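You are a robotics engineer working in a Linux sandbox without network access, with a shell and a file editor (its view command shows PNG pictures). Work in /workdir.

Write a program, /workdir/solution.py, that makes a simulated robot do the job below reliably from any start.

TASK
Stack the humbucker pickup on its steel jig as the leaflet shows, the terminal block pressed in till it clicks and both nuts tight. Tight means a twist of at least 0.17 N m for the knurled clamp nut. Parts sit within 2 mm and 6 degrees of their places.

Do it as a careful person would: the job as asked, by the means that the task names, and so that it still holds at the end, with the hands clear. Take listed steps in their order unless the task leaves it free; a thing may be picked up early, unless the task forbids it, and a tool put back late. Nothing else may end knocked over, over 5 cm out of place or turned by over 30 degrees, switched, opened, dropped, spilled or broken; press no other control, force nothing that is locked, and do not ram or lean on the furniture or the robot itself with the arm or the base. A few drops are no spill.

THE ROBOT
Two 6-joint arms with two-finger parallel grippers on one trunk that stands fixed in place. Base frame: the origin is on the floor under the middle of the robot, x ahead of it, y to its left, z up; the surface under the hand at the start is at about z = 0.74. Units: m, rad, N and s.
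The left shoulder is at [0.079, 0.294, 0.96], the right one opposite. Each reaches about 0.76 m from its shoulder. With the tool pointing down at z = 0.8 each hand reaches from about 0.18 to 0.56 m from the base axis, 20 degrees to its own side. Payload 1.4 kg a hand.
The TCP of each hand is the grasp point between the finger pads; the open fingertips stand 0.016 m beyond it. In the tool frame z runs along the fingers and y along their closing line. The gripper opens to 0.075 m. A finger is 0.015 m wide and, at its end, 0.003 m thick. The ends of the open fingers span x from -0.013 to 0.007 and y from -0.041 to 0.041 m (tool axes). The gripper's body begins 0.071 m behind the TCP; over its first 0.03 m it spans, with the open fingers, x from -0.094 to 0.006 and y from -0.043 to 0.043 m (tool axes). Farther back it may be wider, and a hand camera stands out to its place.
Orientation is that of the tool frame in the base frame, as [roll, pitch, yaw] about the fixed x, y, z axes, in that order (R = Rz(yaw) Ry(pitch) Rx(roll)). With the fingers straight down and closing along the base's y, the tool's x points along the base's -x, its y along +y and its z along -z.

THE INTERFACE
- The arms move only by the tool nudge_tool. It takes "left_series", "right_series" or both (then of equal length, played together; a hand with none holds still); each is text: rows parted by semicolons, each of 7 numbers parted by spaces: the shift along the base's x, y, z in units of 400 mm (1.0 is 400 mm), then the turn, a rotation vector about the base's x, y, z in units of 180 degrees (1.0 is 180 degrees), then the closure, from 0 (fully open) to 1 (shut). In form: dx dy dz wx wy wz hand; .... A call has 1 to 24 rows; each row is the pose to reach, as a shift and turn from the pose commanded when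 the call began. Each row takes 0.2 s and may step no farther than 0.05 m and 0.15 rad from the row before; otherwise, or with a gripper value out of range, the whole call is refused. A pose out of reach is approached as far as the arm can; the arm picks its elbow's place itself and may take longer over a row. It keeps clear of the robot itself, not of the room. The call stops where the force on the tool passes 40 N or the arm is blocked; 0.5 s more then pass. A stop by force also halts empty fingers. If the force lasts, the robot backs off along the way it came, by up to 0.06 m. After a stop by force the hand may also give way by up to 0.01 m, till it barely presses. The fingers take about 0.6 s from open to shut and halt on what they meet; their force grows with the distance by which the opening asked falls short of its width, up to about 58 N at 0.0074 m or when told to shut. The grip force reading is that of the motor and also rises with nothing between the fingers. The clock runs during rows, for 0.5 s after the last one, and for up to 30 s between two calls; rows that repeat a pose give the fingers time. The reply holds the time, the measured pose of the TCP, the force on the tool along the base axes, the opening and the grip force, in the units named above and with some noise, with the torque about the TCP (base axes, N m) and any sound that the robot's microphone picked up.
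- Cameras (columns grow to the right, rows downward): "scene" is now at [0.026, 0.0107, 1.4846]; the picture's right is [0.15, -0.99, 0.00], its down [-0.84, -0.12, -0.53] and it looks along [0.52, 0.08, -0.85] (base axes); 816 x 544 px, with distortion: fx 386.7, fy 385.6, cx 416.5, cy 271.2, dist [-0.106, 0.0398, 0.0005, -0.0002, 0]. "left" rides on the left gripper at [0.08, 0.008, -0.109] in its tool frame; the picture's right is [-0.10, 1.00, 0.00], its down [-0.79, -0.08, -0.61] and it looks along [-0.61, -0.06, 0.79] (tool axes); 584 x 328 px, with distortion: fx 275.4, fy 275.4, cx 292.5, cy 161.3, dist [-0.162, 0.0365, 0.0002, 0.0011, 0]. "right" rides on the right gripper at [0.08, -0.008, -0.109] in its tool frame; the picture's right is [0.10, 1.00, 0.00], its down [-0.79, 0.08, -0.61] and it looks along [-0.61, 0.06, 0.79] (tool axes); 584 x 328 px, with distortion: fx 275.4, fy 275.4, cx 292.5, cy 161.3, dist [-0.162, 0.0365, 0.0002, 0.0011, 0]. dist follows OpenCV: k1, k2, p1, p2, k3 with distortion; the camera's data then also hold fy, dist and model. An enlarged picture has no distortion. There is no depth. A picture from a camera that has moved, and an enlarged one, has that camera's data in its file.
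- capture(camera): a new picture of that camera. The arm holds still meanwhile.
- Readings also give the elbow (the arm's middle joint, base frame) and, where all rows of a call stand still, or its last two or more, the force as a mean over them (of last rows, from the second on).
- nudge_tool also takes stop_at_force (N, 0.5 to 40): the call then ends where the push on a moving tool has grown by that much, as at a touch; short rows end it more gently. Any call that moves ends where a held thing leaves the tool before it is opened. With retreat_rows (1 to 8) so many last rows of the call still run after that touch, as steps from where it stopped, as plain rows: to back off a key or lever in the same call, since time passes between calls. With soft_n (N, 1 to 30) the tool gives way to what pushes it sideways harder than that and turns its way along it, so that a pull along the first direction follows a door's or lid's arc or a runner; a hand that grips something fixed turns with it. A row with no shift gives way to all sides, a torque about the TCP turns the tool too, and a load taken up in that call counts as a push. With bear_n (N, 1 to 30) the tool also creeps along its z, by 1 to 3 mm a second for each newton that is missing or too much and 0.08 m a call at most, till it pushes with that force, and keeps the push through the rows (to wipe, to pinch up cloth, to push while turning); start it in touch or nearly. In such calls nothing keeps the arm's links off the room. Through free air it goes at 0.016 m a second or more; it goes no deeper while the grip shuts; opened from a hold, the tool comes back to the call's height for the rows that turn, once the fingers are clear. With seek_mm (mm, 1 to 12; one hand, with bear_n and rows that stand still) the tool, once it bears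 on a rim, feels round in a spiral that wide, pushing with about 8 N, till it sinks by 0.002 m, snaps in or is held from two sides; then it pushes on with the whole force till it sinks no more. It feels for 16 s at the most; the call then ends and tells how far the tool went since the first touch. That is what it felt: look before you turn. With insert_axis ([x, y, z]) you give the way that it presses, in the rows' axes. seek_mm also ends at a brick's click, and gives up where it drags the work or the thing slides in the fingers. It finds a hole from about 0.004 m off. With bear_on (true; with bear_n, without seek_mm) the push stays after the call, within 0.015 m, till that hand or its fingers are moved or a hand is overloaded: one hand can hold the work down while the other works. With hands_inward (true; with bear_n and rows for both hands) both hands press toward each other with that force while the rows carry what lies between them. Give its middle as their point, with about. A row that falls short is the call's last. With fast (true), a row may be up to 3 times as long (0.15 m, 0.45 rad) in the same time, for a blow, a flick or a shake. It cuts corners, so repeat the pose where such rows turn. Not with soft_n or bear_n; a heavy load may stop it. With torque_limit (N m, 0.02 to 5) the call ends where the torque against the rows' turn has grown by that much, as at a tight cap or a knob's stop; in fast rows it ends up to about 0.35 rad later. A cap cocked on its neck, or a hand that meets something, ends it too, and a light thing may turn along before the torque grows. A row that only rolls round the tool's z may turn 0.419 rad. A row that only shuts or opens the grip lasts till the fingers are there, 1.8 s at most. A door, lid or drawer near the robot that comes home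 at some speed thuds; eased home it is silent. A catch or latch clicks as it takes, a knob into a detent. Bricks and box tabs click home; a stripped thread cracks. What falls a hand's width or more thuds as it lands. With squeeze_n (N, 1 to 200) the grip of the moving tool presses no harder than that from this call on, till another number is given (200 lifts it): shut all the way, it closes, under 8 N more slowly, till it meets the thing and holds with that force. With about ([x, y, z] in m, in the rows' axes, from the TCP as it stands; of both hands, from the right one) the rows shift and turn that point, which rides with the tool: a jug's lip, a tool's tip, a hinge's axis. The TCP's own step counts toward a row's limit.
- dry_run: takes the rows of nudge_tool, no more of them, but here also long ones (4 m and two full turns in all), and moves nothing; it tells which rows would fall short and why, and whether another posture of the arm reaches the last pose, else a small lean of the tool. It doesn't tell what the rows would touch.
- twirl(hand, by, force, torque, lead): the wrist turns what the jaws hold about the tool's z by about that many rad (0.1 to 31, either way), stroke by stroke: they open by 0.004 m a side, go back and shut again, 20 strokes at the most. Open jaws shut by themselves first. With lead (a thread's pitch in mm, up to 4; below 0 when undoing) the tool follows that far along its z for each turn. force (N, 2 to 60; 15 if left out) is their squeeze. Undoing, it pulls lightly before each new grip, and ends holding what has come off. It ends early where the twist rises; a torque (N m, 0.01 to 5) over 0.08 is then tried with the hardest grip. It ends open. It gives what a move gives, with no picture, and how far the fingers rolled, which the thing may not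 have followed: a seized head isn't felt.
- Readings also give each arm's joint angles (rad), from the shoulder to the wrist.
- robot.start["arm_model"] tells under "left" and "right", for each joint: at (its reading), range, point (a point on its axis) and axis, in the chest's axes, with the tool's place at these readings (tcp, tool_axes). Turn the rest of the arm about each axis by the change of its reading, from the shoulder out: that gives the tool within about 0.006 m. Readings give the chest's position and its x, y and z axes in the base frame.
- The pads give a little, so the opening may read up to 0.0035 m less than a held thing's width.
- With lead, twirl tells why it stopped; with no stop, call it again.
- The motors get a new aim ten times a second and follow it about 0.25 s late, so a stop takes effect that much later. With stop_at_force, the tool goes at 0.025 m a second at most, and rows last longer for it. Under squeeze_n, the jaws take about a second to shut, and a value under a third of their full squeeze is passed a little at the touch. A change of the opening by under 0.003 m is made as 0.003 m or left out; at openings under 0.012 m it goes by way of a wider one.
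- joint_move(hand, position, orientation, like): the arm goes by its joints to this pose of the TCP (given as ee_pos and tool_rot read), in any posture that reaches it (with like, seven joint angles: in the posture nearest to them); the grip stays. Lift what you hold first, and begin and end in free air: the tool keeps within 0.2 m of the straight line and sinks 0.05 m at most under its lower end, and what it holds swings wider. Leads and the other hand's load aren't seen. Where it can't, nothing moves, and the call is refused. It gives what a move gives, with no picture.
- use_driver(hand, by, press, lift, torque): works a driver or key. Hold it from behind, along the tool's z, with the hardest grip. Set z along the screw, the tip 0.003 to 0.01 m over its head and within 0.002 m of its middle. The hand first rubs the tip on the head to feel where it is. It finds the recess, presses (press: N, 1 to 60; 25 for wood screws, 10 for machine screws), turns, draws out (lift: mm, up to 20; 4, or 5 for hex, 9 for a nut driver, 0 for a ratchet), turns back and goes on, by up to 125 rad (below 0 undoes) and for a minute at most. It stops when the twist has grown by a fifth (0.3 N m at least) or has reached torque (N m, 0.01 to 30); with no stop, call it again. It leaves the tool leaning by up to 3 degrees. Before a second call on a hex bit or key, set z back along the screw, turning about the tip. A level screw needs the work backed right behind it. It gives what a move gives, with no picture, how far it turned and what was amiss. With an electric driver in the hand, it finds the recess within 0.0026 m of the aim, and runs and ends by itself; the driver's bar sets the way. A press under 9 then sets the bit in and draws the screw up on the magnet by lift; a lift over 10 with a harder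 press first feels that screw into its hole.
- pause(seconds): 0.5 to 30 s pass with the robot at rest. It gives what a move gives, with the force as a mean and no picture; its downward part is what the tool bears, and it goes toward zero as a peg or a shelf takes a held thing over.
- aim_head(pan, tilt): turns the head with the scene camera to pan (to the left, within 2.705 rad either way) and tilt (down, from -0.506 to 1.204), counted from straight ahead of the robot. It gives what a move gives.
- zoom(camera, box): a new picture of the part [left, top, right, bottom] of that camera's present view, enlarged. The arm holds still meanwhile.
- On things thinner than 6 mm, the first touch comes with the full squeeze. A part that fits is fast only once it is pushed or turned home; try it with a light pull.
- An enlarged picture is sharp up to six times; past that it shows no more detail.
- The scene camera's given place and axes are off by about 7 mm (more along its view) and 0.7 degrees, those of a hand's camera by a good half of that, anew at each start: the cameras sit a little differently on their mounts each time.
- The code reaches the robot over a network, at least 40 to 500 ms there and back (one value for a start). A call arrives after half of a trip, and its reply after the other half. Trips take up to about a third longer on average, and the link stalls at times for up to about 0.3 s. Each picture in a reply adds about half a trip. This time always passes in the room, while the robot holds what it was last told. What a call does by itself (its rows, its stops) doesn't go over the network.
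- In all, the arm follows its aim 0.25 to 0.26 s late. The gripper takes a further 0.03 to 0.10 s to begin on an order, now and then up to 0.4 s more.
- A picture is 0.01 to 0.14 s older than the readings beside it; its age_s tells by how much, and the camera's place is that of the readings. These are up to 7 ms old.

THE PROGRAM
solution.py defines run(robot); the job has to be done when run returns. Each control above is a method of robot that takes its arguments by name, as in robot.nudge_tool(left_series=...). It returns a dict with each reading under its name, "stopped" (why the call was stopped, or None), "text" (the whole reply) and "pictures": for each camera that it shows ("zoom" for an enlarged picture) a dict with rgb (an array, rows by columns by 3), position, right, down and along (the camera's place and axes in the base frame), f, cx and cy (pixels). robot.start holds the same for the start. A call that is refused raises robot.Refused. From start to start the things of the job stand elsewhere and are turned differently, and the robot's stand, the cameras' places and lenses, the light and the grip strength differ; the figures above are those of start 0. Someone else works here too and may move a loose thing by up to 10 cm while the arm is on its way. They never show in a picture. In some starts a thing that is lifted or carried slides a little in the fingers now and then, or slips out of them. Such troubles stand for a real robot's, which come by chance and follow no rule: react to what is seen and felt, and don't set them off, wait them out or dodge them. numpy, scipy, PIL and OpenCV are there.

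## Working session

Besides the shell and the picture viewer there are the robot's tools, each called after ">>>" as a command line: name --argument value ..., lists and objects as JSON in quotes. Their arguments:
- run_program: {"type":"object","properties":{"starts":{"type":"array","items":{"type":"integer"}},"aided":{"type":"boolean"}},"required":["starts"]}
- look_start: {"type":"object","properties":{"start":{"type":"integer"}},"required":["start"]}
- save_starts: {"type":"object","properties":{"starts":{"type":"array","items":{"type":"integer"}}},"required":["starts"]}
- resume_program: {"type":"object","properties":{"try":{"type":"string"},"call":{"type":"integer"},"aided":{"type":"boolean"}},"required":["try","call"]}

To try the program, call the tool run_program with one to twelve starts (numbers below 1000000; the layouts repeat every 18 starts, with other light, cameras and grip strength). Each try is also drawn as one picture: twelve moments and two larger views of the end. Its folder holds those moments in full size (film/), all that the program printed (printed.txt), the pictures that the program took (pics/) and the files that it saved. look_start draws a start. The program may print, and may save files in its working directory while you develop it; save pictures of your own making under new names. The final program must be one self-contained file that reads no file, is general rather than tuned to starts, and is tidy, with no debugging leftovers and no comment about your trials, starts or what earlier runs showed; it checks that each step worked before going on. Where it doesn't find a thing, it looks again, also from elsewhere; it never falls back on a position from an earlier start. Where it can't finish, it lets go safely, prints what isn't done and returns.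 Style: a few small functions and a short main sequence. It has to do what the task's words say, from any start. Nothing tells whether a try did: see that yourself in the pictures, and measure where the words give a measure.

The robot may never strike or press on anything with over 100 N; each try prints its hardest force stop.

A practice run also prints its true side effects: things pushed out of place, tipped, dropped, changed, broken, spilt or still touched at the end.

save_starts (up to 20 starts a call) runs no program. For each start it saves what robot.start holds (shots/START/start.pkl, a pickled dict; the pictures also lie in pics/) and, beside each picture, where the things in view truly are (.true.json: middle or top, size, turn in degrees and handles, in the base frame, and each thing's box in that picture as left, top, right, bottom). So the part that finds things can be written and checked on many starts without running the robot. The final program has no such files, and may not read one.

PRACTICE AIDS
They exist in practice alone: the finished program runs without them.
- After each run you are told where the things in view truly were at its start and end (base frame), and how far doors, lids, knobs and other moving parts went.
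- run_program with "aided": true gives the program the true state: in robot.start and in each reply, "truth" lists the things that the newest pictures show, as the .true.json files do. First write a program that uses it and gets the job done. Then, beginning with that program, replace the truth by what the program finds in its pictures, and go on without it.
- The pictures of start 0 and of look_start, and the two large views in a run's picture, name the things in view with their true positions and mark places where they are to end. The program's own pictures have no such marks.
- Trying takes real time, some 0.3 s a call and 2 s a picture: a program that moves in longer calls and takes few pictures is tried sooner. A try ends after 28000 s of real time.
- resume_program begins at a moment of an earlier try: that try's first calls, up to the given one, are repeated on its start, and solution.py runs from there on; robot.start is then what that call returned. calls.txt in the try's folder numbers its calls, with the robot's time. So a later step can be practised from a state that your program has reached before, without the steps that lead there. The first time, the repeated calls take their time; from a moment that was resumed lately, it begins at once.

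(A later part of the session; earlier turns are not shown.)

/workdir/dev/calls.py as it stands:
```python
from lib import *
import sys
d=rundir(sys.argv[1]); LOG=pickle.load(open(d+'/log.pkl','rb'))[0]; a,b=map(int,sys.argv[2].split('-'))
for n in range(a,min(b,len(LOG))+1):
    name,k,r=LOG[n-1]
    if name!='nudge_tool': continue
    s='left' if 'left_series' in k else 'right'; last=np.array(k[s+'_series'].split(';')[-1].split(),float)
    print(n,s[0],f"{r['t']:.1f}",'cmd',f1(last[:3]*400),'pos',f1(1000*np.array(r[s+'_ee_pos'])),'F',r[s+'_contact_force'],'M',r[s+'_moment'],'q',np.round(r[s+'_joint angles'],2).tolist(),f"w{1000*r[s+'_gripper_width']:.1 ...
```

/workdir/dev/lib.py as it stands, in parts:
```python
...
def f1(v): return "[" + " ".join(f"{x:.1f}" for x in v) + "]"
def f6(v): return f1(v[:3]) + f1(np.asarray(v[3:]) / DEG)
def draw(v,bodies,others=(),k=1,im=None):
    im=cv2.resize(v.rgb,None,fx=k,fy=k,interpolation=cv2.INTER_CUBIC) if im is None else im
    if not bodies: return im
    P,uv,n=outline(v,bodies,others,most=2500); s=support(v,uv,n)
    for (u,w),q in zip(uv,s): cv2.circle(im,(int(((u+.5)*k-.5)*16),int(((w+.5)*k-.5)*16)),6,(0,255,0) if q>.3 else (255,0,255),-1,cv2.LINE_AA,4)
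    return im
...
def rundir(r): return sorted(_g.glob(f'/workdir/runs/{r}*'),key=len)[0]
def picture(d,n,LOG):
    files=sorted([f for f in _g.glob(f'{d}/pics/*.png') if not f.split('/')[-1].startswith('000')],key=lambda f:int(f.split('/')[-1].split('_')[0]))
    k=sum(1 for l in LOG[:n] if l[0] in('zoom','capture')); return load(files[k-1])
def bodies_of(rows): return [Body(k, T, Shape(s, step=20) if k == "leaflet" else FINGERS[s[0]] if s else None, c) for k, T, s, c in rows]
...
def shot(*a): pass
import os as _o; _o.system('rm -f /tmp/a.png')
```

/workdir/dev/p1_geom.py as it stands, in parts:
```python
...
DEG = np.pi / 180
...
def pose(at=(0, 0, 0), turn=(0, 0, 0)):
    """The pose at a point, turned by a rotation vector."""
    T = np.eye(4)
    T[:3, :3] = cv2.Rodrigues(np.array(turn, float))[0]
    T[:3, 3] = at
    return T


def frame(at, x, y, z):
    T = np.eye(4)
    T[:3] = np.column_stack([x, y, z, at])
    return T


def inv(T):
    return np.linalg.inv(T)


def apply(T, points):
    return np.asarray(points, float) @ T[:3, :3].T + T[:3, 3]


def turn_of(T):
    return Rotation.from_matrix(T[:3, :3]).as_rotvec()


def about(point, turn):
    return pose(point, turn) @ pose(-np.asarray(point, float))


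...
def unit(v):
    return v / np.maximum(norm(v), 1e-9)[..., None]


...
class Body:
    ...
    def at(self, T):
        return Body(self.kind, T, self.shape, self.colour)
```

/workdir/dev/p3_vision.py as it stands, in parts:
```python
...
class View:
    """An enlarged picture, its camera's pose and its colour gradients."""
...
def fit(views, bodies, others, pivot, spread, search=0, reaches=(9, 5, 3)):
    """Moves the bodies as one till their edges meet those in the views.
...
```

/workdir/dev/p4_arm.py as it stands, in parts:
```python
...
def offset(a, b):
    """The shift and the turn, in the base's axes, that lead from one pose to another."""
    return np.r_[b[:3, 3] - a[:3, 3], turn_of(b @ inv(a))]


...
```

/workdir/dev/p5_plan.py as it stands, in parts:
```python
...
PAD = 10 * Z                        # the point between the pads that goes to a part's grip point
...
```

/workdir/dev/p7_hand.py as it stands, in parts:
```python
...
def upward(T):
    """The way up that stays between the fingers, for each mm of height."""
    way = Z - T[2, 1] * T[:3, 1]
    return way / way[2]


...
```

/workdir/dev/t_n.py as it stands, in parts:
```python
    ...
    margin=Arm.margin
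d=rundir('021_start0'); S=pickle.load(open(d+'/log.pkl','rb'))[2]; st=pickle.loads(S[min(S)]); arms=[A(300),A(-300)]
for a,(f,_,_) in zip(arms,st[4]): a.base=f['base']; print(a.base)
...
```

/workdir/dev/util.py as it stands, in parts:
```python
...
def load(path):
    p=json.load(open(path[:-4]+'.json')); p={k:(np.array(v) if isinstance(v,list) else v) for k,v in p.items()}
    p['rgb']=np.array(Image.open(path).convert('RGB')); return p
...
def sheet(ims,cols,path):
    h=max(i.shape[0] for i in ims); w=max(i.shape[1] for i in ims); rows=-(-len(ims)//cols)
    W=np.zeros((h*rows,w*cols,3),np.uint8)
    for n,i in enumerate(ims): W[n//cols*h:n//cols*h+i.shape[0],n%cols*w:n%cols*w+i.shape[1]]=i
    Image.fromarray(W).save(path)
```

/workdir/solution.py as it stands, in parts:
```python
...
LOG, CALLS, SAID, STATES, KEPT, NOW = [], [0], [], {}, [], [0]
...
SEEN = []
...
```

>>> run_program --starts '[0,5,9,7]'

```text
start 0: the program crashed; ended at 145 s after 51 calls; force stops 0; side effects: none; picture: runs/022_start0/film.png
truly, at the start (base frame, m): potting jig middle [0.475, 0.05, 0.776], turned -90.0 degrees; pickup base plate middle [0.426, 0.27, 0.768], turned -90.0 degrees; pickup coil middle [0.604, 0.295, 0.759], turned -3.0 degrees; pole piece middle [0.495, 0.189, 0.762], turned 76.0 degrees; pole piece middle [0.405, 0.042, 0.762], turned -178.0 degrees; pole piece middle [0.497, -0.184, 0.762], turned -171.0 degrees; pole piece middle [0.514, -0.275, 0.751], turned 46.0 degrees; pickup coil middle [0.525, 0.29, 0.759], turned -93.0 degrees; pole piece middle [0.405, -0.011, 0.762], turned 153.0 degrees; pole piece middle [0.407, -0.068, 0.762], turned -48.0 degrees; pole piece middle [0.383, -0.16, 0.745], turned 91.0 degrees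; pole piece middle [0.501, -0.075, 0.762], turned 122.0 degrees; pickup cover middle [0.555, -0.16, 0.761], turned -93.0 degrees; clamp sleeve middle [0.64, 0.158, 0.761], turned -34.0 degrees; clamp sleeve middle [0.59, 0.086, 0.761], turned -22.0 degrees; knurled clamp nut middle [0.552, 0.207, 0.757], turned 102.0 degrees
truly, at the end (base frame, m): potting jig middle [0.475, 0.05, 0.776], turned -90.0 degrees; pickup base plate middle [0.465, 0.05, 0.773], turned -90.0 degrees; pickup coil middle [0.604, 0.295, 0.759], turned -3.0 degrees; pole piece middle [0.495, 0.189, 0.762], turned 76.0 degrees; pole piece middle [0.405, 0.042, 0.762], turned -178.0 degrees; pole piece middle [0.497, -0.184, 0.762], turned -171.0 degrees; pole piece middle [0.514, -0.275, 0.751], turned 46.0 degrees; pickup coil middle [0.525, 0.29, 0.759], turned -93.0 degrees; pole piece middle [0.405, -0.011, 0.762], turned 153.0 degrees; pole piece middle [0.407, -0.068, 0.762], turned -48.0 degrees; pole piece middle [0.383, -0.16, 0.745], turned 91.0 degrees; pole piece middle [0.501, -0.075, 0.762], turned 122.0 degrees; pickup cover middle [0.555, -0.16, 0.761], turned -93.0 degrees; clamp sleeve middle [0.64, 0.158, 0.761], turned -34.0 degrees; clamp sleeve middle [0.59, 0.086, 0.761], turned -22.0 degrees; knurled clamp nut middle [0.552, 0.207, 0.757], turned 102.0 degrees
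13 survey pl0.71 co0.94 cob0.69 coc0.48 bl0.65 nu0.91 nu0.91 sl0.83 sl0.57 pob0.79 pob0.74 pob0.68 pos0.68 pob0.60 pos0.54 pos0.50 pos0.46 t18
29 1 plate  at [428.6 273.0 766.3] left cost 2 tilt 5 skew 0 rest False t76
Traceback (most recent call last):
  File "solution.py", line 1644, in run
    if not bench.insist(kind, bench.place) or kind == "nut" and not bench.insist("tighten", bench.screw_down):
           ~~~~~~~~~~~~^^^^^^^^^^^^^^^^^^^
  File "solution.py", line 1622, in insist
    work()
    ~~~~^^
  File "solution.py", line 1565, in place
    elif self.fit_in(arm, self.taken, step):
         ~~~~~~~~~~~^^^^^^^^^^^^^^^^^^^^^^^
  File "solution.py", line 1581, in fit_in
    height = height_of(arm, part, others, self.stack)
  File "solution.py", line 1355, in height_of
    if (height := find_in_place(arm, part, others, stack)) is not None:
                  ~~~~~~~~~~~~~^^^^^^^^^^^^^^^^^^^^^^^^^^
  File "solution.py", line 1332, in find_in_place
    view = wide_look(arm, part.middle, others + [part] * (part.shape.radius > 30), 100)
                                                ~~~~~~~^~~~~~~~~~~~~~~~~~~~~~~~~~
TypeError: can't multiply sequence by non-int of type 'numpy.bool'

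start 5: the program crashed; ended at 414 s after 147 calls; force stops 0; side effects: none; picture: runs/022_start5/film.png
truly, at the start (base frame, m): potting jig middle [0.475, 0.15, 0.776], turned -90.0 degrees; pickup base plate middle [0.426, 0.37, 0.768], turned -90.0 degrees; pickup coil middle [0.657, 0.418, 0.757], turned -166.0 degrees; pole piece middle [0.492, -0.148, 0.762], turned 107.0 degrees; pole piece middle [0.45, 0.032, 0.762], turned -93.0 degrees; pole piece middle [0.558, -0.182, 0.745], turned 180.0 degrees; pole piece middle [0.39, 0.078, 0.751], turned -126.0 degrees; pickup coil middle [0.525, 0.39, 0.759], turned -93.0 degrees; pole piece middle [0.632, -0.113, 0.762], turned 43.0 degrees; pole piece middle [0.39, -0.051, 0.751], turned -18.0 degrees; pole piece middle [0.557, -0.143, 0.762], turned 110.0 degrees; pole piece middle [0.533, -0.14, 0.762], turned -175.0 degrees; pickup cover middle [0.569, -0.049, 0.761], turned -172.0 degrees; clamp sleeve middle [0.63, 0.06, 0.761], turned -21.0 degrees; clamp sleeve middle [0.574, 0.292, 0.761], turned -63.0 degrees; knurled clamp nut middle [0.535, 0.28, 0.757], turned -21.0 degrees
truly, at the end (base frame, m): potting jig middle [0.475, 0.15, 0.776], turned -90.0 degrees; pickup base plate middle [0.318, 0.103, 0.748], turned 38.0 degrees; pickup coil middle [0.657, 0.418, 0.757], turned -166.0 degrees; pole piece middle [0.492, -0.148, 0.762], turned 107.0 degrees; pole piece middle [0.45, 0.032, 0.762], turned -93.0 degrees; pole piece middle [0.558, -0.182, 0.745], turned 180.0 degrees; pole piece middle [0.39, 0.078, 0.751], turned -126.0 degrees; pickup coil middle [0.525, 0.39, 0.759], turned -93.0 degrees; pole piece middle [0.632, -0.113, 0.762], turned 43.0 degrees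; pole piece middle [0.39, -0.051, 0.751], turned -18.0 degrees; pole piece middle [0.533, -0.14, 0.762], turned -175.0 degrees; pickup cover middle [0.569, -0.049, 0.761], turned -172.0 degrees; clamp sleeve middle [0.63, 0.06, 0.761], turned -21.0 degrees; clamp sleeve middle [0.574, 0.292, 0.761], turned -63.0 degrees; knurled clamp nut middle [0.535, 0.28, 0.757], turned -21.0 degrees; knurled clamp nut middle [0.565, 0.12, 0.757], turned 174.0 degrees
.74 nu0.92 nu0.87 sl0.74 sl0.64 pos0.74 pob0.73 pos0.71 pob0.63 pos0.63 pob0.54 pob0.49 pos0.41 t176
83 1 plate  at [265.8 86.1 748.0] left cost inf tilt -90 skew 0 rest False t176
83 TROUBLE plate: there is no way to take it to its place t176
90 survey pl0.26 co0.86 cob0.76 coc0.52 bl0.80 nu0.92 nu0.89 sl0.73 sl0.64 pos0.75 pob0.72 pos0.71 pos0.67 pob0.62 pob0.54 pob0.53 pos0.42 t176
90 1 plate  at [345.0 121.8 763.0] left cost 2 tilt 4 skew 0 rest False t176
93 TROUBLE plate: it is not where it was t276
104 survey pl0.23 co0.86 cob0.74 coc0.54 bl0.80 nu0.91 nu0.88 sl0.75 sl0.64 pos0.76 pos0.72 pob0.69 pob0.67 pos0.64 pob0.55 pob0.53 pos0.43 t288
104 1 plate  at [354.0 127.7 758.5] left cost 3 tilt 17 skew 0 rest False t288
116 TROUBLE plate: it is not in the grip as it should be t344
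127 survey co0.87 cob0.75 coc0.51 bl0.80 nu0.92 nu0.89 sl0.70 sl0.65 pos0.74 pob0.72 pos0.71 pob0.66 pos0.64 pob0.57 pob0.54 pos0.46 t357
136 survey co0.87 cob0.75 coc0.51 bl0.80 nu0.92 nu0.89 sl0.70 sl0.65 pos0.74 pob0.72 pos0.71 pob0.66 pos0.64 pob0.57 pob0.54 pos0.46 t388
147 survey co0.87 cob0.75 coc0.51 bl0.80 nu0.92 nu0.89 sl0.70 sl0.65 pos0.74 pob0.72 pos0.71 pob0.66 pos0.64 pob0.57 pob0.54 pos0.46 t411
147 TROUBLE plate: it is not to be seen t411
Traceback (most recent call last):
  File "solution.py", line 1622, in insist
    work()
    ~~~~^^
  File "solution.py", line 1553, in place
    plans = [plan(self.arms, self.world, part, self.goal(step)) for part in self.wanted()]
                                                                            ~~~~~~~~~~~^^
  File "solution.py", line 1547, in wanted
    raise Trouble("it is not to be seen")
<run_path>.Trouble: it is not to be seen

During handling of the above exception, another exception occurred:

Traceback (most recent call last):
  File "solution.py", line 1644, in run
    if not bench.insist(kind, bench.place) or kind == "nut" and not bench.insist("tighten", bench.screw_down):
           ~~~~~~~~~~~~^^^^^^^^^^^^^^^^^^^
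  File "solution.py", line 1624, in insist
    say(f"TROUBLE {name}: {trouble}", 1); self.count = getattr(self, "count", 0) + 1; assert self.count < 7   #D
                                                                                             ^^^^^^^^^^^^^^
AssertionError

start 9: the program crashed; ended at 137 s after 50 calls; force stops 0; side effects: none; picture: runs/022_start9/film.png
truly, at the start (base frame, m): potting jig middle [0.475, 0.05, 0.776], turned -90.0 degrees; pickup base plate middle [0.426, 0.27, 0.768], turned -90.0 degrees; pickup coil middle [0.633, 0.349, 0.759], turned -10.0 degrees; pole piece middle [0.625, -0.188, 0.762], turned -143.0 degrees; pole piece middle [0.401, 0.028, 0.762], turned 12.0 degrees; pole piece middle [0.435, -0.282, 0.745], turned -178.0 degrees; pole piece middle [0.383, -0.136, 0.745], turned 89.0 degrees; pickup coil middle [0.513, 0.3, 0.759], turned -95.0 degrees; pole piece middle [0.491, 0.164, 0.762], turned -73.0 degrees; pole piece middle [0.498, -0.201, 0.762], turned 97.0 degrees; pole piece middle [0.533, -0.257, 0.762], turned 103.0 degrees; pole piece middle [0.409, -0.061, 0.762], turned -120.0 degrees; pickup cover middle [0.555, -0.16, 0.761], turned -93.0 degrees; clamp sleeve middle [0.593, 0.263, 0.761], turned -9.0 degrees; clamp sleeve middle [0.616, 0.211, 0.761], turned 122.0 degrees; knurled clamp nut middle [0.533, 0.189, 0.757], turned 29.0 degrees
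truly, at the end (base frame, m): potting jig middle [0.475, 0.05, 0.776], turned -90.0 degrees; pickup base plate middle [0.465, 0.05, 0.773], turned -90.0 degrees; pickup coil middle [0.633, 0.349, 0.759], turned -10.0 degrees; pole piece middle [0.625, -0.188, 0.762], turned -143.0 degrees; pole piece middle [0.401, 0.028, 0.762], turned 12.0 degrees; pole piece middle [0.435, -0.282, 0.745], turned -178.0 degrees; pole piece middle [0.383, -0.136, 0.745], turned 89.0 degrees; pickup coil middle [0.513, 0.3, 0.759], turned -95.0 degrees; pole piece middle [0.491, 0.164, 0.762], turned -73.0 degrees; pole piece middle [0.498, -0.201, 0.762], turned 97.0 degrees; pole piece middle [0.533, -0.257, 0.762], turned 103.0 degrees; pole piece middle [0.409, -0.061, 0.762], turned -120.0 degrees; pickup cover middle [0.555, -0.16, 0.761], turned -93.0 degrees; knurled clamp nut middle [0.533, 0.189, 0.757], turned 29.0 degrees; knurled clamp nut middle [0.59, -0.046, 0.757], turned -90.0 degrees; terminal block middle [0.619, -0.103, 0.756], turned 50.0 degrees
13 survey pl0.72 co0.94 cob0.74 coc0.46 bl0.72 nu0.91 nu0.79 sl0.87 sl0.76 pob0.81 pos0.69 pos0.67 pob0.66 pos0.60 pob0.60 pos0.56 pob0.47 t16
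29 1 plate  at [428.8 275.1 766.1] left cost 2 tilt 5 skew 0 rest False t75
Traceback (most recent call last):
  File "solution.py", line 1644, in run
    if not bench.insist(kind, bench.place) or kind == "nut" and not bench.insist("tighten", bench.screw_down):
           ~~~~~~~~~~~~^^^^^^^^^^^^^^^^^^^
  File "solution.py", line 1622, in insist
    work()
    ~~~~^^
  File "solution.py", line 1565, in place
    elif self.fit_in(arm, self.taken, step):
         ~~~~~~~~~~~^^^^^^^^^^^^^^^^^^^^^^^
  File "solution.py", line 1581, in fit_in
    height = height_of(arm, part, others, self.stack)
  File "solution.py", line 1355, in height_of
    if (height := find_in_place(arm, part, others, stack)) is not None:
                  ~~~~~~~~~~~~~^^^^^^^^^^^^^^^^^^^^^^^^^^
  File "solution.py", line 1332, in find_in_place
    view = wide_look(arm, part.middle, others + [part] * (part.shape.radius > 30), 100)
                                                ~~~~~~~^~~~~~~~~~~~~~~~~~~~~~~~~~
TypeError: can't multiply sequence by non-int of type 'numpy.bool'

start 7: the program crashed; ended at 219 s after 77 calls; force stops 0; side effects: none; picture: runs/022_start7/film.png
truly, at the start (base frame, m): potting jig middle [0.475, 0.05, 0.776], turned -90.0 degrees; pickup base plate middle [0.426, 0.27, 0.768], turned -90.0 degrees; pickup coil middle [0.668, 0.358, 0.752], turned -90.0 degrees; pole piece middle [0.383, -0.149, 0.745], turned 93.0 degrees; pole piece middle [0.503, 0.166, 0.762], turned 86.0 degrees; pole piece middle [0.372, 0.025, 0.745], turned 90.0 degrees; pole piece middle [0.492, -0.137, 0.762], turned 134.0 degrees; pickup coil middle [0.491, 0.384, 0.754], turned 174.0 degrees; pole piece middle [0.381, 0.154, 0.745], turned 90.0 degrees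; pole piece middle [0.62, -0.214, 0.762], turned -136.0 degrees; pole piece middle [0.493, -0.278, 0.751], turned 165.0 degrees; pole piece middle [0.404, 0.051, 0.762], turned -106.0 degrees; pickup cover middle [0.585, -0.113, 0.761], turned -77.0 degrees; clamp sleeve middle [0.624, 0.082, 0.761], turned -138.0 degrees; clamp sleeve middle [0.589, 0.089, 0.761], turned 148.0 degrees; knurled clamp nut middle [0.59, 0.01, 0.757], turned -90.0 degrees
truly, at the end (base frame, m): potting jig middle [0.475, 0.05, 0.776], turned -90.0 degrees; pickup base plate middle [0.465, 0.051, 0.773], turned -90.0 degrees; pickup coil middle [0.668, 0.358, 0.752], turned -90.0 degrees; pole piece middle [0.383, -0.149, 0.745], turned 93.0 degrees; pole piece middle [0.503, 0.166, 0.762], turned 86.0 degrees; pole piece middle [0.372, 0.025, 0.745], turned 90.0 degrees; pole piece middle [0.492, -0.137, 0.762], turned 134.0 degrees; pickup coil middle [0.491, 0.384, 0.754], turned 175.0 degrees; pole piece middle [0.381, 0.154, 0.745], turned 90.0 degrees; pole piece middle [0.62, -0.214, 0.762], turned -136.0 degrees; pole piece middle [0.493, -0.278, 0.751], turned 165.0 degrees; pole piece middle [0.404, 0.051, 0.762], turned -106.0 degrees; pickup cover middle [0.585, -0.113, 0.761], turned -77.0 degrees; clamp sleeve middle [0.624, 0.082, 0.761], turned -138.0 degrees; clamp sleeve middle [0.589, 0.089, 0.761], turned 148.0 degrees; knurled clamp nut middle [0.59, 0.01, 0.757], turned -90.0 degrees
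13 survey pl0.73 co0.94 coc0.59 cob0.46 bl0.80 nu0.91 nu0.89 sl0.85 sl0.68 pob0.84 pos0.74 pob0.72 pos0.68 pob0.63 pob0.60 pos0.53 pos0.33 t19
29 1 plate  at [439.4 271.0 766.0] left cost 2 tilt 5 skew 0 rest False t79
43   ! stopped in row 6 (left hand): the held thing left the tool; the commanded pose is now the measured one 
43 TROUBLE plate: stopped in row 6 (left hand): the held thing left the tool; the commanded pose is now the measured one t124
54 survey pl0.72 co0.95 coc0.60 cob0.48 bl0.80 nu0.91 nu0.90 sl0.85 sl0.68 pob0.82 pob0.74 pos0.72 pos0.70 pob0.66 pob0.64 pos0.49 pos0.35 t139
54 1 plate  at [434.1 276.8 768.0] left cost 6 tilt -15 skew 0 rest False t139
Traceback (most recent call last):
  File "solution.py", line 1644, in run
    if not bench.insist(kind, bench.place) or kind == "nut" and not bench.insist("tighten", bench.screw_down):
           ~~~~~~~~~~~~^^^^^^^^^^^^^^^^^^^
  File "solution.py", line 1622, in insist
    work()
    ~~~~^^
  File "solution.py", line 1565, in place
    elif self.fit_in(arm, self.taken, step):
         ~~~~~~~~~~~^^^^^^^^^^^^^^^^^^^^^^^
  File "solution.py", line 1581, in fit_in
    height = height_of(arm, part, others, self.stack)
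  File "solution.py", line 1355, in height_of
    if (height := find_in_place(arm, part, others, stack)) is not None:
                  ~~~~~~~~~~~~~^^^^^^^^^^^^^^^^^^^^^^^^^^
  File "solution.py", line 1332, in find_in_place
    view = wide_look(arm, part.middle, others + [part] * (part.shape.radius > 30), 100)
                                                ~~~~~~~^~~~~~~~~~~~~~~~~~~~~~~~~~
TypeError: can't multiply sequence by non-int of type 'numpy.bool'
```

```bash
cd /workdir/dev; export OMP_NUM_THREADS=1 OPENBLAS_NUM_THREADS=1; sed -i 's/others + \[part\] \* (part.shape.radius > 30), 100)/others + [part], 100)/' p7_hand.py; grep -v "survey\|checkpoint" ../runs/022_start5/said.txt | cut -c1-210 | head -40; python - <<'E'
from lib import *
d=rundir('022_start5'); LOG,SEEN,STATES,KEPT=pickle.load(open(d+'/log.pkl','rb'))
ims=[]
for n,jpg,f,c,T,rows in KEPT[1:6:2]:
    rgb=cv2.imdecode(jpg,1); v=View({'rgb':rgb,'f':f,'cx':c[0],'cy':c[1]},T); B=bodies_of(rows)
    im=draw(v,[b for b in B if b.kind=='plate']); im=cv2.resize(im[400:,500:1500],None,fx=.5,fy=.5,interpolation=cv2.INTER_AREA); cv2.putText(im,str(n),(4,14),0,.5,(255,255,0)); ims.append(im)
sheet(ims,3,'/tmp/a.png')
E
```

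```text
20 bearings left 0.87 [14.1 3.0 1.1][1.3 0.0 -3.2]
29 bearings right 0.69 [5.4 20.4 3.6][1.9 -2.7 0.6]
29 1 plate  at [442.7 371.0 766.3] left cost 2 tilt -0 skew 0 rest False
34  pick 0.70 0.65 tint 0.74  part [-0.0 0.0 0.0][0.0 0.0 -0.0] err [18.3 -2.2 5.9][0.6 1.7 -2.6] miss [9.1 -3.8 33.8][0.0 2.6 -2.1]
36  pick 0.00 0.46 tint 0.79  part [0.1 0.2 0.0][0.0 -0.0 -0.2] err [18.1 -0.3 4.2][0.6 1.7 -2.6] miss [-2.0 3.4 -0.4][0.4 0.2 0.3]
38  pick 0.00 0.67 tint 0.61  part [2.4 0.2 0.0][0.0 -0.0 2.4] err [20.2 1.2 2.5][0.6 1.7 -2.6] miss [-0.7 2.4 -1.6][0.2 0.3 -2.4]
40  pick 0.00 0.93 tint 0.51  part [2.8 0.7 0.0][-0.0 -0.0 3.7] err [21.7 3.0 0.7][0.6 1.7 -2.6] miss [1.3 1.0 -1.0][0.0 -0.3 -3.6]
41  closed 58.0 of 58 force 54.4 moved [1.1 0.6 -1.0][0.0 -0.3 -3.6]
45  wide 0.68 0.75 stack [0.4 0.2 -0.0][-0.0 -0.0 0.3] err [12.4 -1.2 2.4][1.7 -0.5 -2.4] miss [-0.6 1.1 47.6][0.9 -0.2 -0.2]
45   hold 0.60 [-0.8 -0.3 4.0][-10.1 0.2 1.3] tries (25.0, 5, 3)
47   close 0.75 hold 0.58 [0.2 0.3 -0.1][0.3 0.5 0.6] err [12.3 -1.4 2.7][2.0 -0.6 -2.4]
47  hover miss [5.0 -4.0 15.9][-0.9 -0.7 0.6]
49   close 0.72 hold 0.58 [1.1 0.3 -0.1][0.2 0.7 1.1] err [12.5 -1.1 2.7][2.2 -0.7 -2.3]
49  hover miss [6.5 -4.1 15.1][-1.0 -0.8 1.1]
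51   close 0.70 hold 0.57 [0.5 0.0 -0.2][0.1 0.2 0.4] err [13.6 -1.3 3.0][2.2 -0.9 -2.3]
51  hover miss [8.2 -4.5 14.5][-1.0 -1.5 0.4]
53   close 0.71 hold 0.58 [-0.3 0.0 0.2][0.1 -0.1 -0.2] err [13.7 -1.5 3.2][2.2 -0.9 -2.2]
53  hover miss [7.9 -4.5 14.2][-1.1 -2.0 -0.0]
53 TROUBLE plate: the hand doesn't get over the place
58  rest err [10.5 -0.0 0.3][0.2 -1.0 -1.8] miss [1.5 2.6 11.5][1.4 -0.6 -0.1]
69 1 plate  at [325.8 106.8 748.0] left cost inf tilt -90 skew 0 rest False
69 TROUBLE plate: there is no way to take it to its place
76 1 plate  at [275.7 93.1 748.0] left cost inf tilt -90 skew 0 rest False
76 TROUBLE plate: there is no way to take it to its place
83 1 plate  at [265.8 86.1 748.0] left cost inf tilt -90 skew 0 rest False
83 TROUBLE plate: there is no way to take it to its place
90 1 plate  at [345.0 121.8 763.0] left cost 2 tilt 4 skew 0 rest False
93  pick 0.83 0.33 tint 0.45  part [0.3 0.5 -0.4][1.0 -0.3 0.3] err [14.8 4.8 2.6][1.6 0.2 -3.3] miss [2.5 3.5 26.3][0.4 1.8 -1.8]
93 TROUBLE plate: it is not where it was
104 1 plate  at [354.0 127.7 758.5] left cost 3 tilt 17 skew 0 rest False
107  pick 0.84 0.41 tint 0.41  part [0.9 1.1 -0.7][0.3 -0.3 0.2] err [14.1 5.5 1.6][2.1 0.4 -3.2] miss [0.3 -1.8 31.9][-0.2 0.9 -1.0]
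109  pick 0.00 0.38 tint 0.42  part [0.1 0.2 -0.1][0.1 -0.0 0.3] err [14.4 5.7 2.2][2.1 0.4 -3.2] miss [1.7 -1.5 8.1][-0.3 -0.1 -0.4]
111  pick 0.00 0.38 tint 0.43  part [-0.1 -0.2 -0.2][-0.7 0.3 -0.3] err [14.5 6.2 2.7][2.1 0.4 -3.2] miss [1.2 -1.1 8.1][0.5 -0.4 -0.2]
113  pick 0.00 0.36 tint 0.43  part [0.2 0.3 -0.3][-0.0 0.1 0.2] err [14.8 5.4 2.5][2.1 0.4 -3.2] miss [1.7 -1.7 7.3][-0.1 -0.5 -0.6]
115  pick 0.00 0.40 tint 0.44  part [0.7 0.3 -0.2][0.3 -0.5 -0.1] err [13.1 7.8 2.2][2.1 0.4 -3.2] miss [-2.3 1.1 1.8][-0.4 0.7 0.0]
116  closed 0.0 of 58 force 30.5 moved [6.7 -5.3 -0.3][-2.3 -1.3 0.0]
116 TROUBLE plate: it is not in the grip as it should be
147 TROUBLE plate: it is not to be seen
```

View /tmp/a.png

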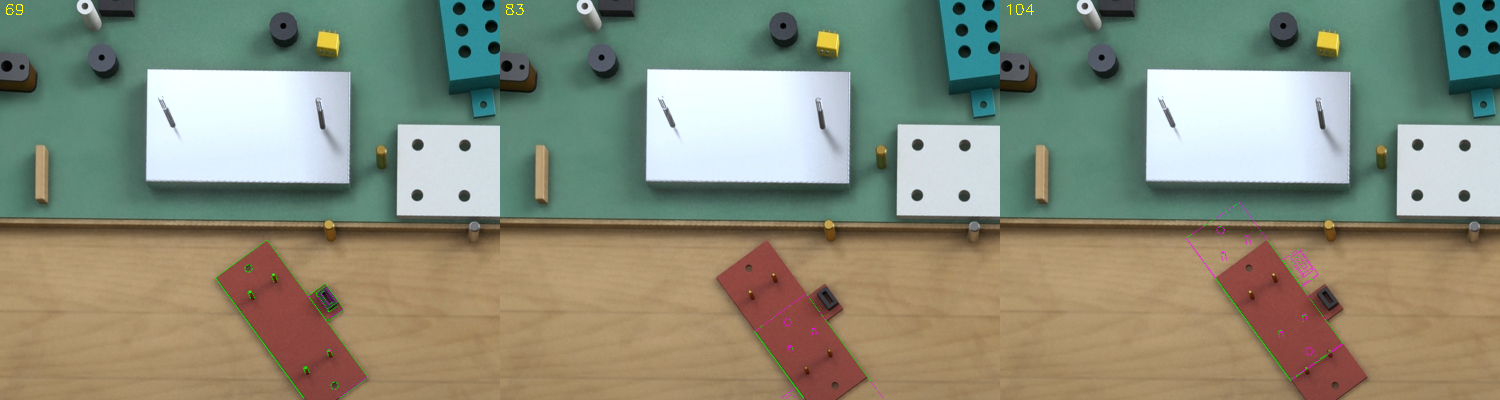

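```bash
cd /workdir/dev; export OMP_NUM_THREADS=1 OPENBLAS_NUM_THREADS=1; python calls.py 022_start5 42-58 | cut -c1-190; python show.py 022_start5 34 36 40 45 47 53
```

```text
42 l 122.0 cmd [0.0 -0.0 30.6] pos [430.8 391.7 796.2] F [-0.7, -0.5, -0.6] M [0.06, 0.03, -0.04] q [-0.13, 0.58, 0.0, 1.83, 0.71, 1.56, -1.61] w58.0 
43 l 127.7 cmd [40.7 -215.0 23.8] pos [472.4 177.4 822.0] F [-1.8, 0.6, -0.5] M [0.02, -0.04, 0.0] q [0.38, 0.8, 0.0, 1.34, 1.01, 1.55, -1.15] w58.0 
44 l 128.7 cmd [-0.3 -1.1 1.1] pos [472.7 176.4 823.1] F [0.5, -0.1, -0.5] M [0.02, -0.03, -0.03] q [0.38, 0.8, 0.0, 1.34, 1.01, 1.55, -1.15] w58.0 
46 l 133.9 cmd [2.0 -1.8 -12.3] pos [479.1 170.8 822.1] F [3.8, -0.4, 4.5] M [-0.4, 0.07, -0.04] q [0.43, 0.88, 0.0, 1.22, 1.08, 1.68, -1.11] w58.0 
48 l 137.6 cmd [-1.5 1.3 -3.8] pos [479.5 170.1 821.4] F [3.5, -0.4, 4.9] M [-0.47, 0.13, -0.06] q [0.43, 0.87, 0.0, 1.25, 1.05, 1.68, -1.12] w58.0 
50 l 141.2 cmd [-2.5 1.0 -3.2] pos [480.0 169.9 820.5] F [-2.7, 1.0, 3.2] M [-0.33, 0.01, 0.01] q [0.44, 0.85, 0.0, 1.29, 1.02, 1.69, -1.14] w58.0 
52 l 145.0 cmd [-3.6 1.6 -3.2] pos [479.9 170.2 819.8] F [0.6, -1.3, 3.2] M [-0.4, 0.0, 0.02] q [0.44, 0.84, 0.0, 1.3, 1.0, 1.69, -1.14] w58.0 
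54 l 151.2 cmd [-165.6 -71.1 35.4] pos [302.4 108.4 836.2] F [1.0, -0.4, -1.5] M [0.0, 0.02, -0.01] q [0.52, 0.49, 0.0, 1.84, 0.92, 1.48, 0.79] w57.7 
55 l 156.7 cmd [-25.6 -15.0 -82.5] pos [280.4 90.5 765.6] F [-0.4, -1.2, 6.8] M [0.33, -0.55, 0.04] q [0.54, 0.58, 0.0, 2.06, 0.61, 1.42, 1.3] w57.7 
56 l 157.7 cmd [-0.3 -0.9 1.0] pos [279.4 90.0 765.5] F [-1.9, 1.4, 4.6] M [0.25, -0.34, 0.09] q [0.54, 0.58, 0.0, 2.06, 0.61, 1.42, 1.3] w57.7 
57 l 161.1 cmd [2.0 -2.0 -7.4] pos [281.2 89.6 762.4] F [-2.1, 0.6, 9.5] M [0.49, -0.64, 0.16] q [0.54, 0.58, 0.0, 2.07, 0.6, 1.43, 1.31] w57.7 
58 l 163.1 cmd [1.1 0.1 -6.1] pos [284.7 88.3 758.9] F [-1.0, 0.4, 9.8] M [0.51, -0.85, 0.14] q [0.55, 0.59, 0.0, 2.07, 0.57, 1.43, 1.3] w57.7 
6
```

View /tmp/a.png

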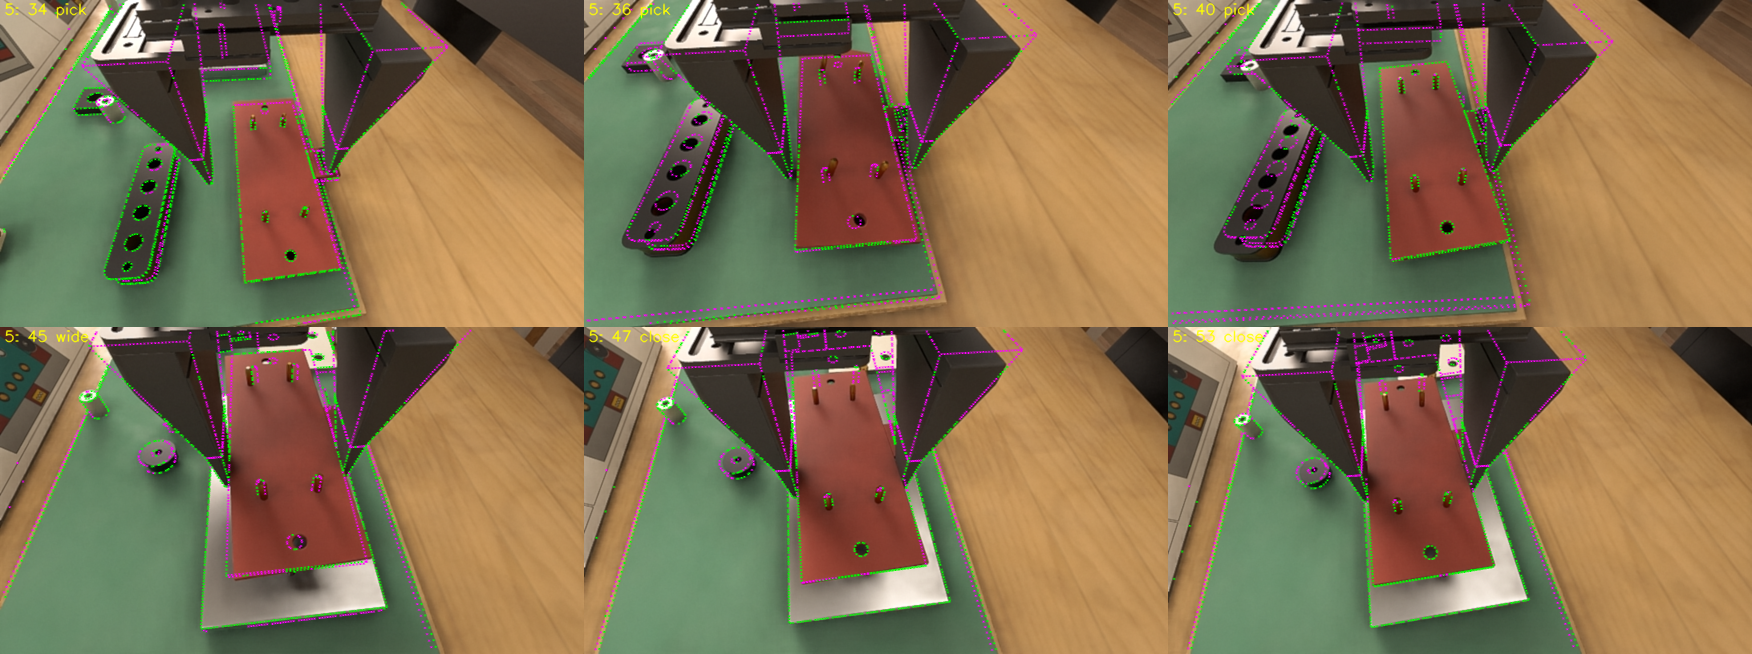

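```bash
cd /workdir/dev; export OMP_NUM_THREADS=1 OPENBLAS_NUM_THREADS=1; cat > t_h.py <<'E'
from lib import *
import sys,time
d=rundir('022_start5'); LOG,SEEN,STATES,KEPT=pickle.load(open(d+'/log.pkl','rb'))
for n,label,T,rows in SEEN:
    if n in(47,53):
        view=View(picture(d,n,LOG),T); B=bodies_of(rows); *others,f1_,f2_,held=B; hand=[f1_,f2_]
        tool=f1_.T@pose([0,29,0]); pad,across=apply(tool,PAD),tool[:3,1]; up=unit(upward(tool)); pivot=frame(pad,np.cross(across,up),across,up)
        print(n,'tilt now',f1(turn_of(inv(B[5].T)@held.T)/DEG),B[5].kind, f1(apply(inv(held.T),pad)))
        for sp in ([.3,.3,3,.005,.09,.005],[2,.5,3,.02,.09,.02]):
          res=[]
          for swing in (0,-6,6,-12,12,20):
            M=about(pad,swing*DEG*across)
            for s in (4,0):
                m,sh=fit([view],[held.at(M@held.T)],hand+others,pivot,sp,s); M=m@M
            res.append(f'{swing}:{sh:.2f}{f6(offset(pivot,M@pivot))}')
          print(*res,sep='\n  ')
E
python t_h.py
```

```text
47 tilt now [0.7 -0.9 0.6] jig [-26.5 0.9 -1.5]
0:0.71[0.1 0.5 -0.3][3.0 -0.0 0.3]
  -6:0.54[-0.5 -0.2 4.8][-5.1 -0.1 -0.6]
  6:0.83[0.6 1.2 -3.3][7.6 -0.4 1.2]
  -12:0.40[-0.2 -0.0 7.0][-7.7 0.1 -0.1]
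  12:0.82[0.6 1.3 -3.3][7.6 -0.3 1.2]
  20:0.45[-0.2 -0.2 2.0][13.0 -0.3 1.8]
0:0.67[0.8 0.8 -1.0][3.7 0.2 1.5]
  -6:0.52[0.5 0.4 5.8][-4.8 -1.5 1.0]
  6:0.84[0.8 1.3 -2.9][7.7 -1.7 1.3]
  -12:0.50[0.3 0.6 9.3][-10.0 0.4 0.8]
  12:0.84[0.7 1.3 -3.0][7.7 -1.5 1.3]
  20:0.43[-0.2 -3.9 1.8][14.5 -0.5 1.8]
53 tilt now [2.0 -1.1 -0.0] jig [-26.1 0.2 -1.5]
0:0.71[-0.2 0.3 -1.1][3.1 0.1 -0.3]
  -6:0.54[-0.2 -0.1 4.6][-5.7 -0.0 -0.2]
  6:0.85[0.2 0.8 -4.3][7.0 -0.7 0.2]
  -12:0.53[-0.1 -0.1 4.5][-6.8 0.4 -0.1]
  12:0.85[0.2 0.8 -4.4][7.1 -0.8 0.2]
  20:0.84[0.2 0.8 -4.3][7.4 -0.5 0.2]
0:0.75[0.8 0.5 -1.3][3.9 -3.5 1.0]
  -6:0.60[-0.1 -0.0 4.8][-5.7 -3.7 -0.1]
  6:0.89[0.3 0.8 -3.7][6.9 -2.6 0.2]
  -12:0.55[0.0 -0.1 4.6][-6.9 0.4 -0.0]
  12:0.87[0.3 0.8 -3.9][6.9 -2.5 0.2]
  20:0.54[0.8 -0.6 -2.0][10.2 -2.3 -0.5]
```

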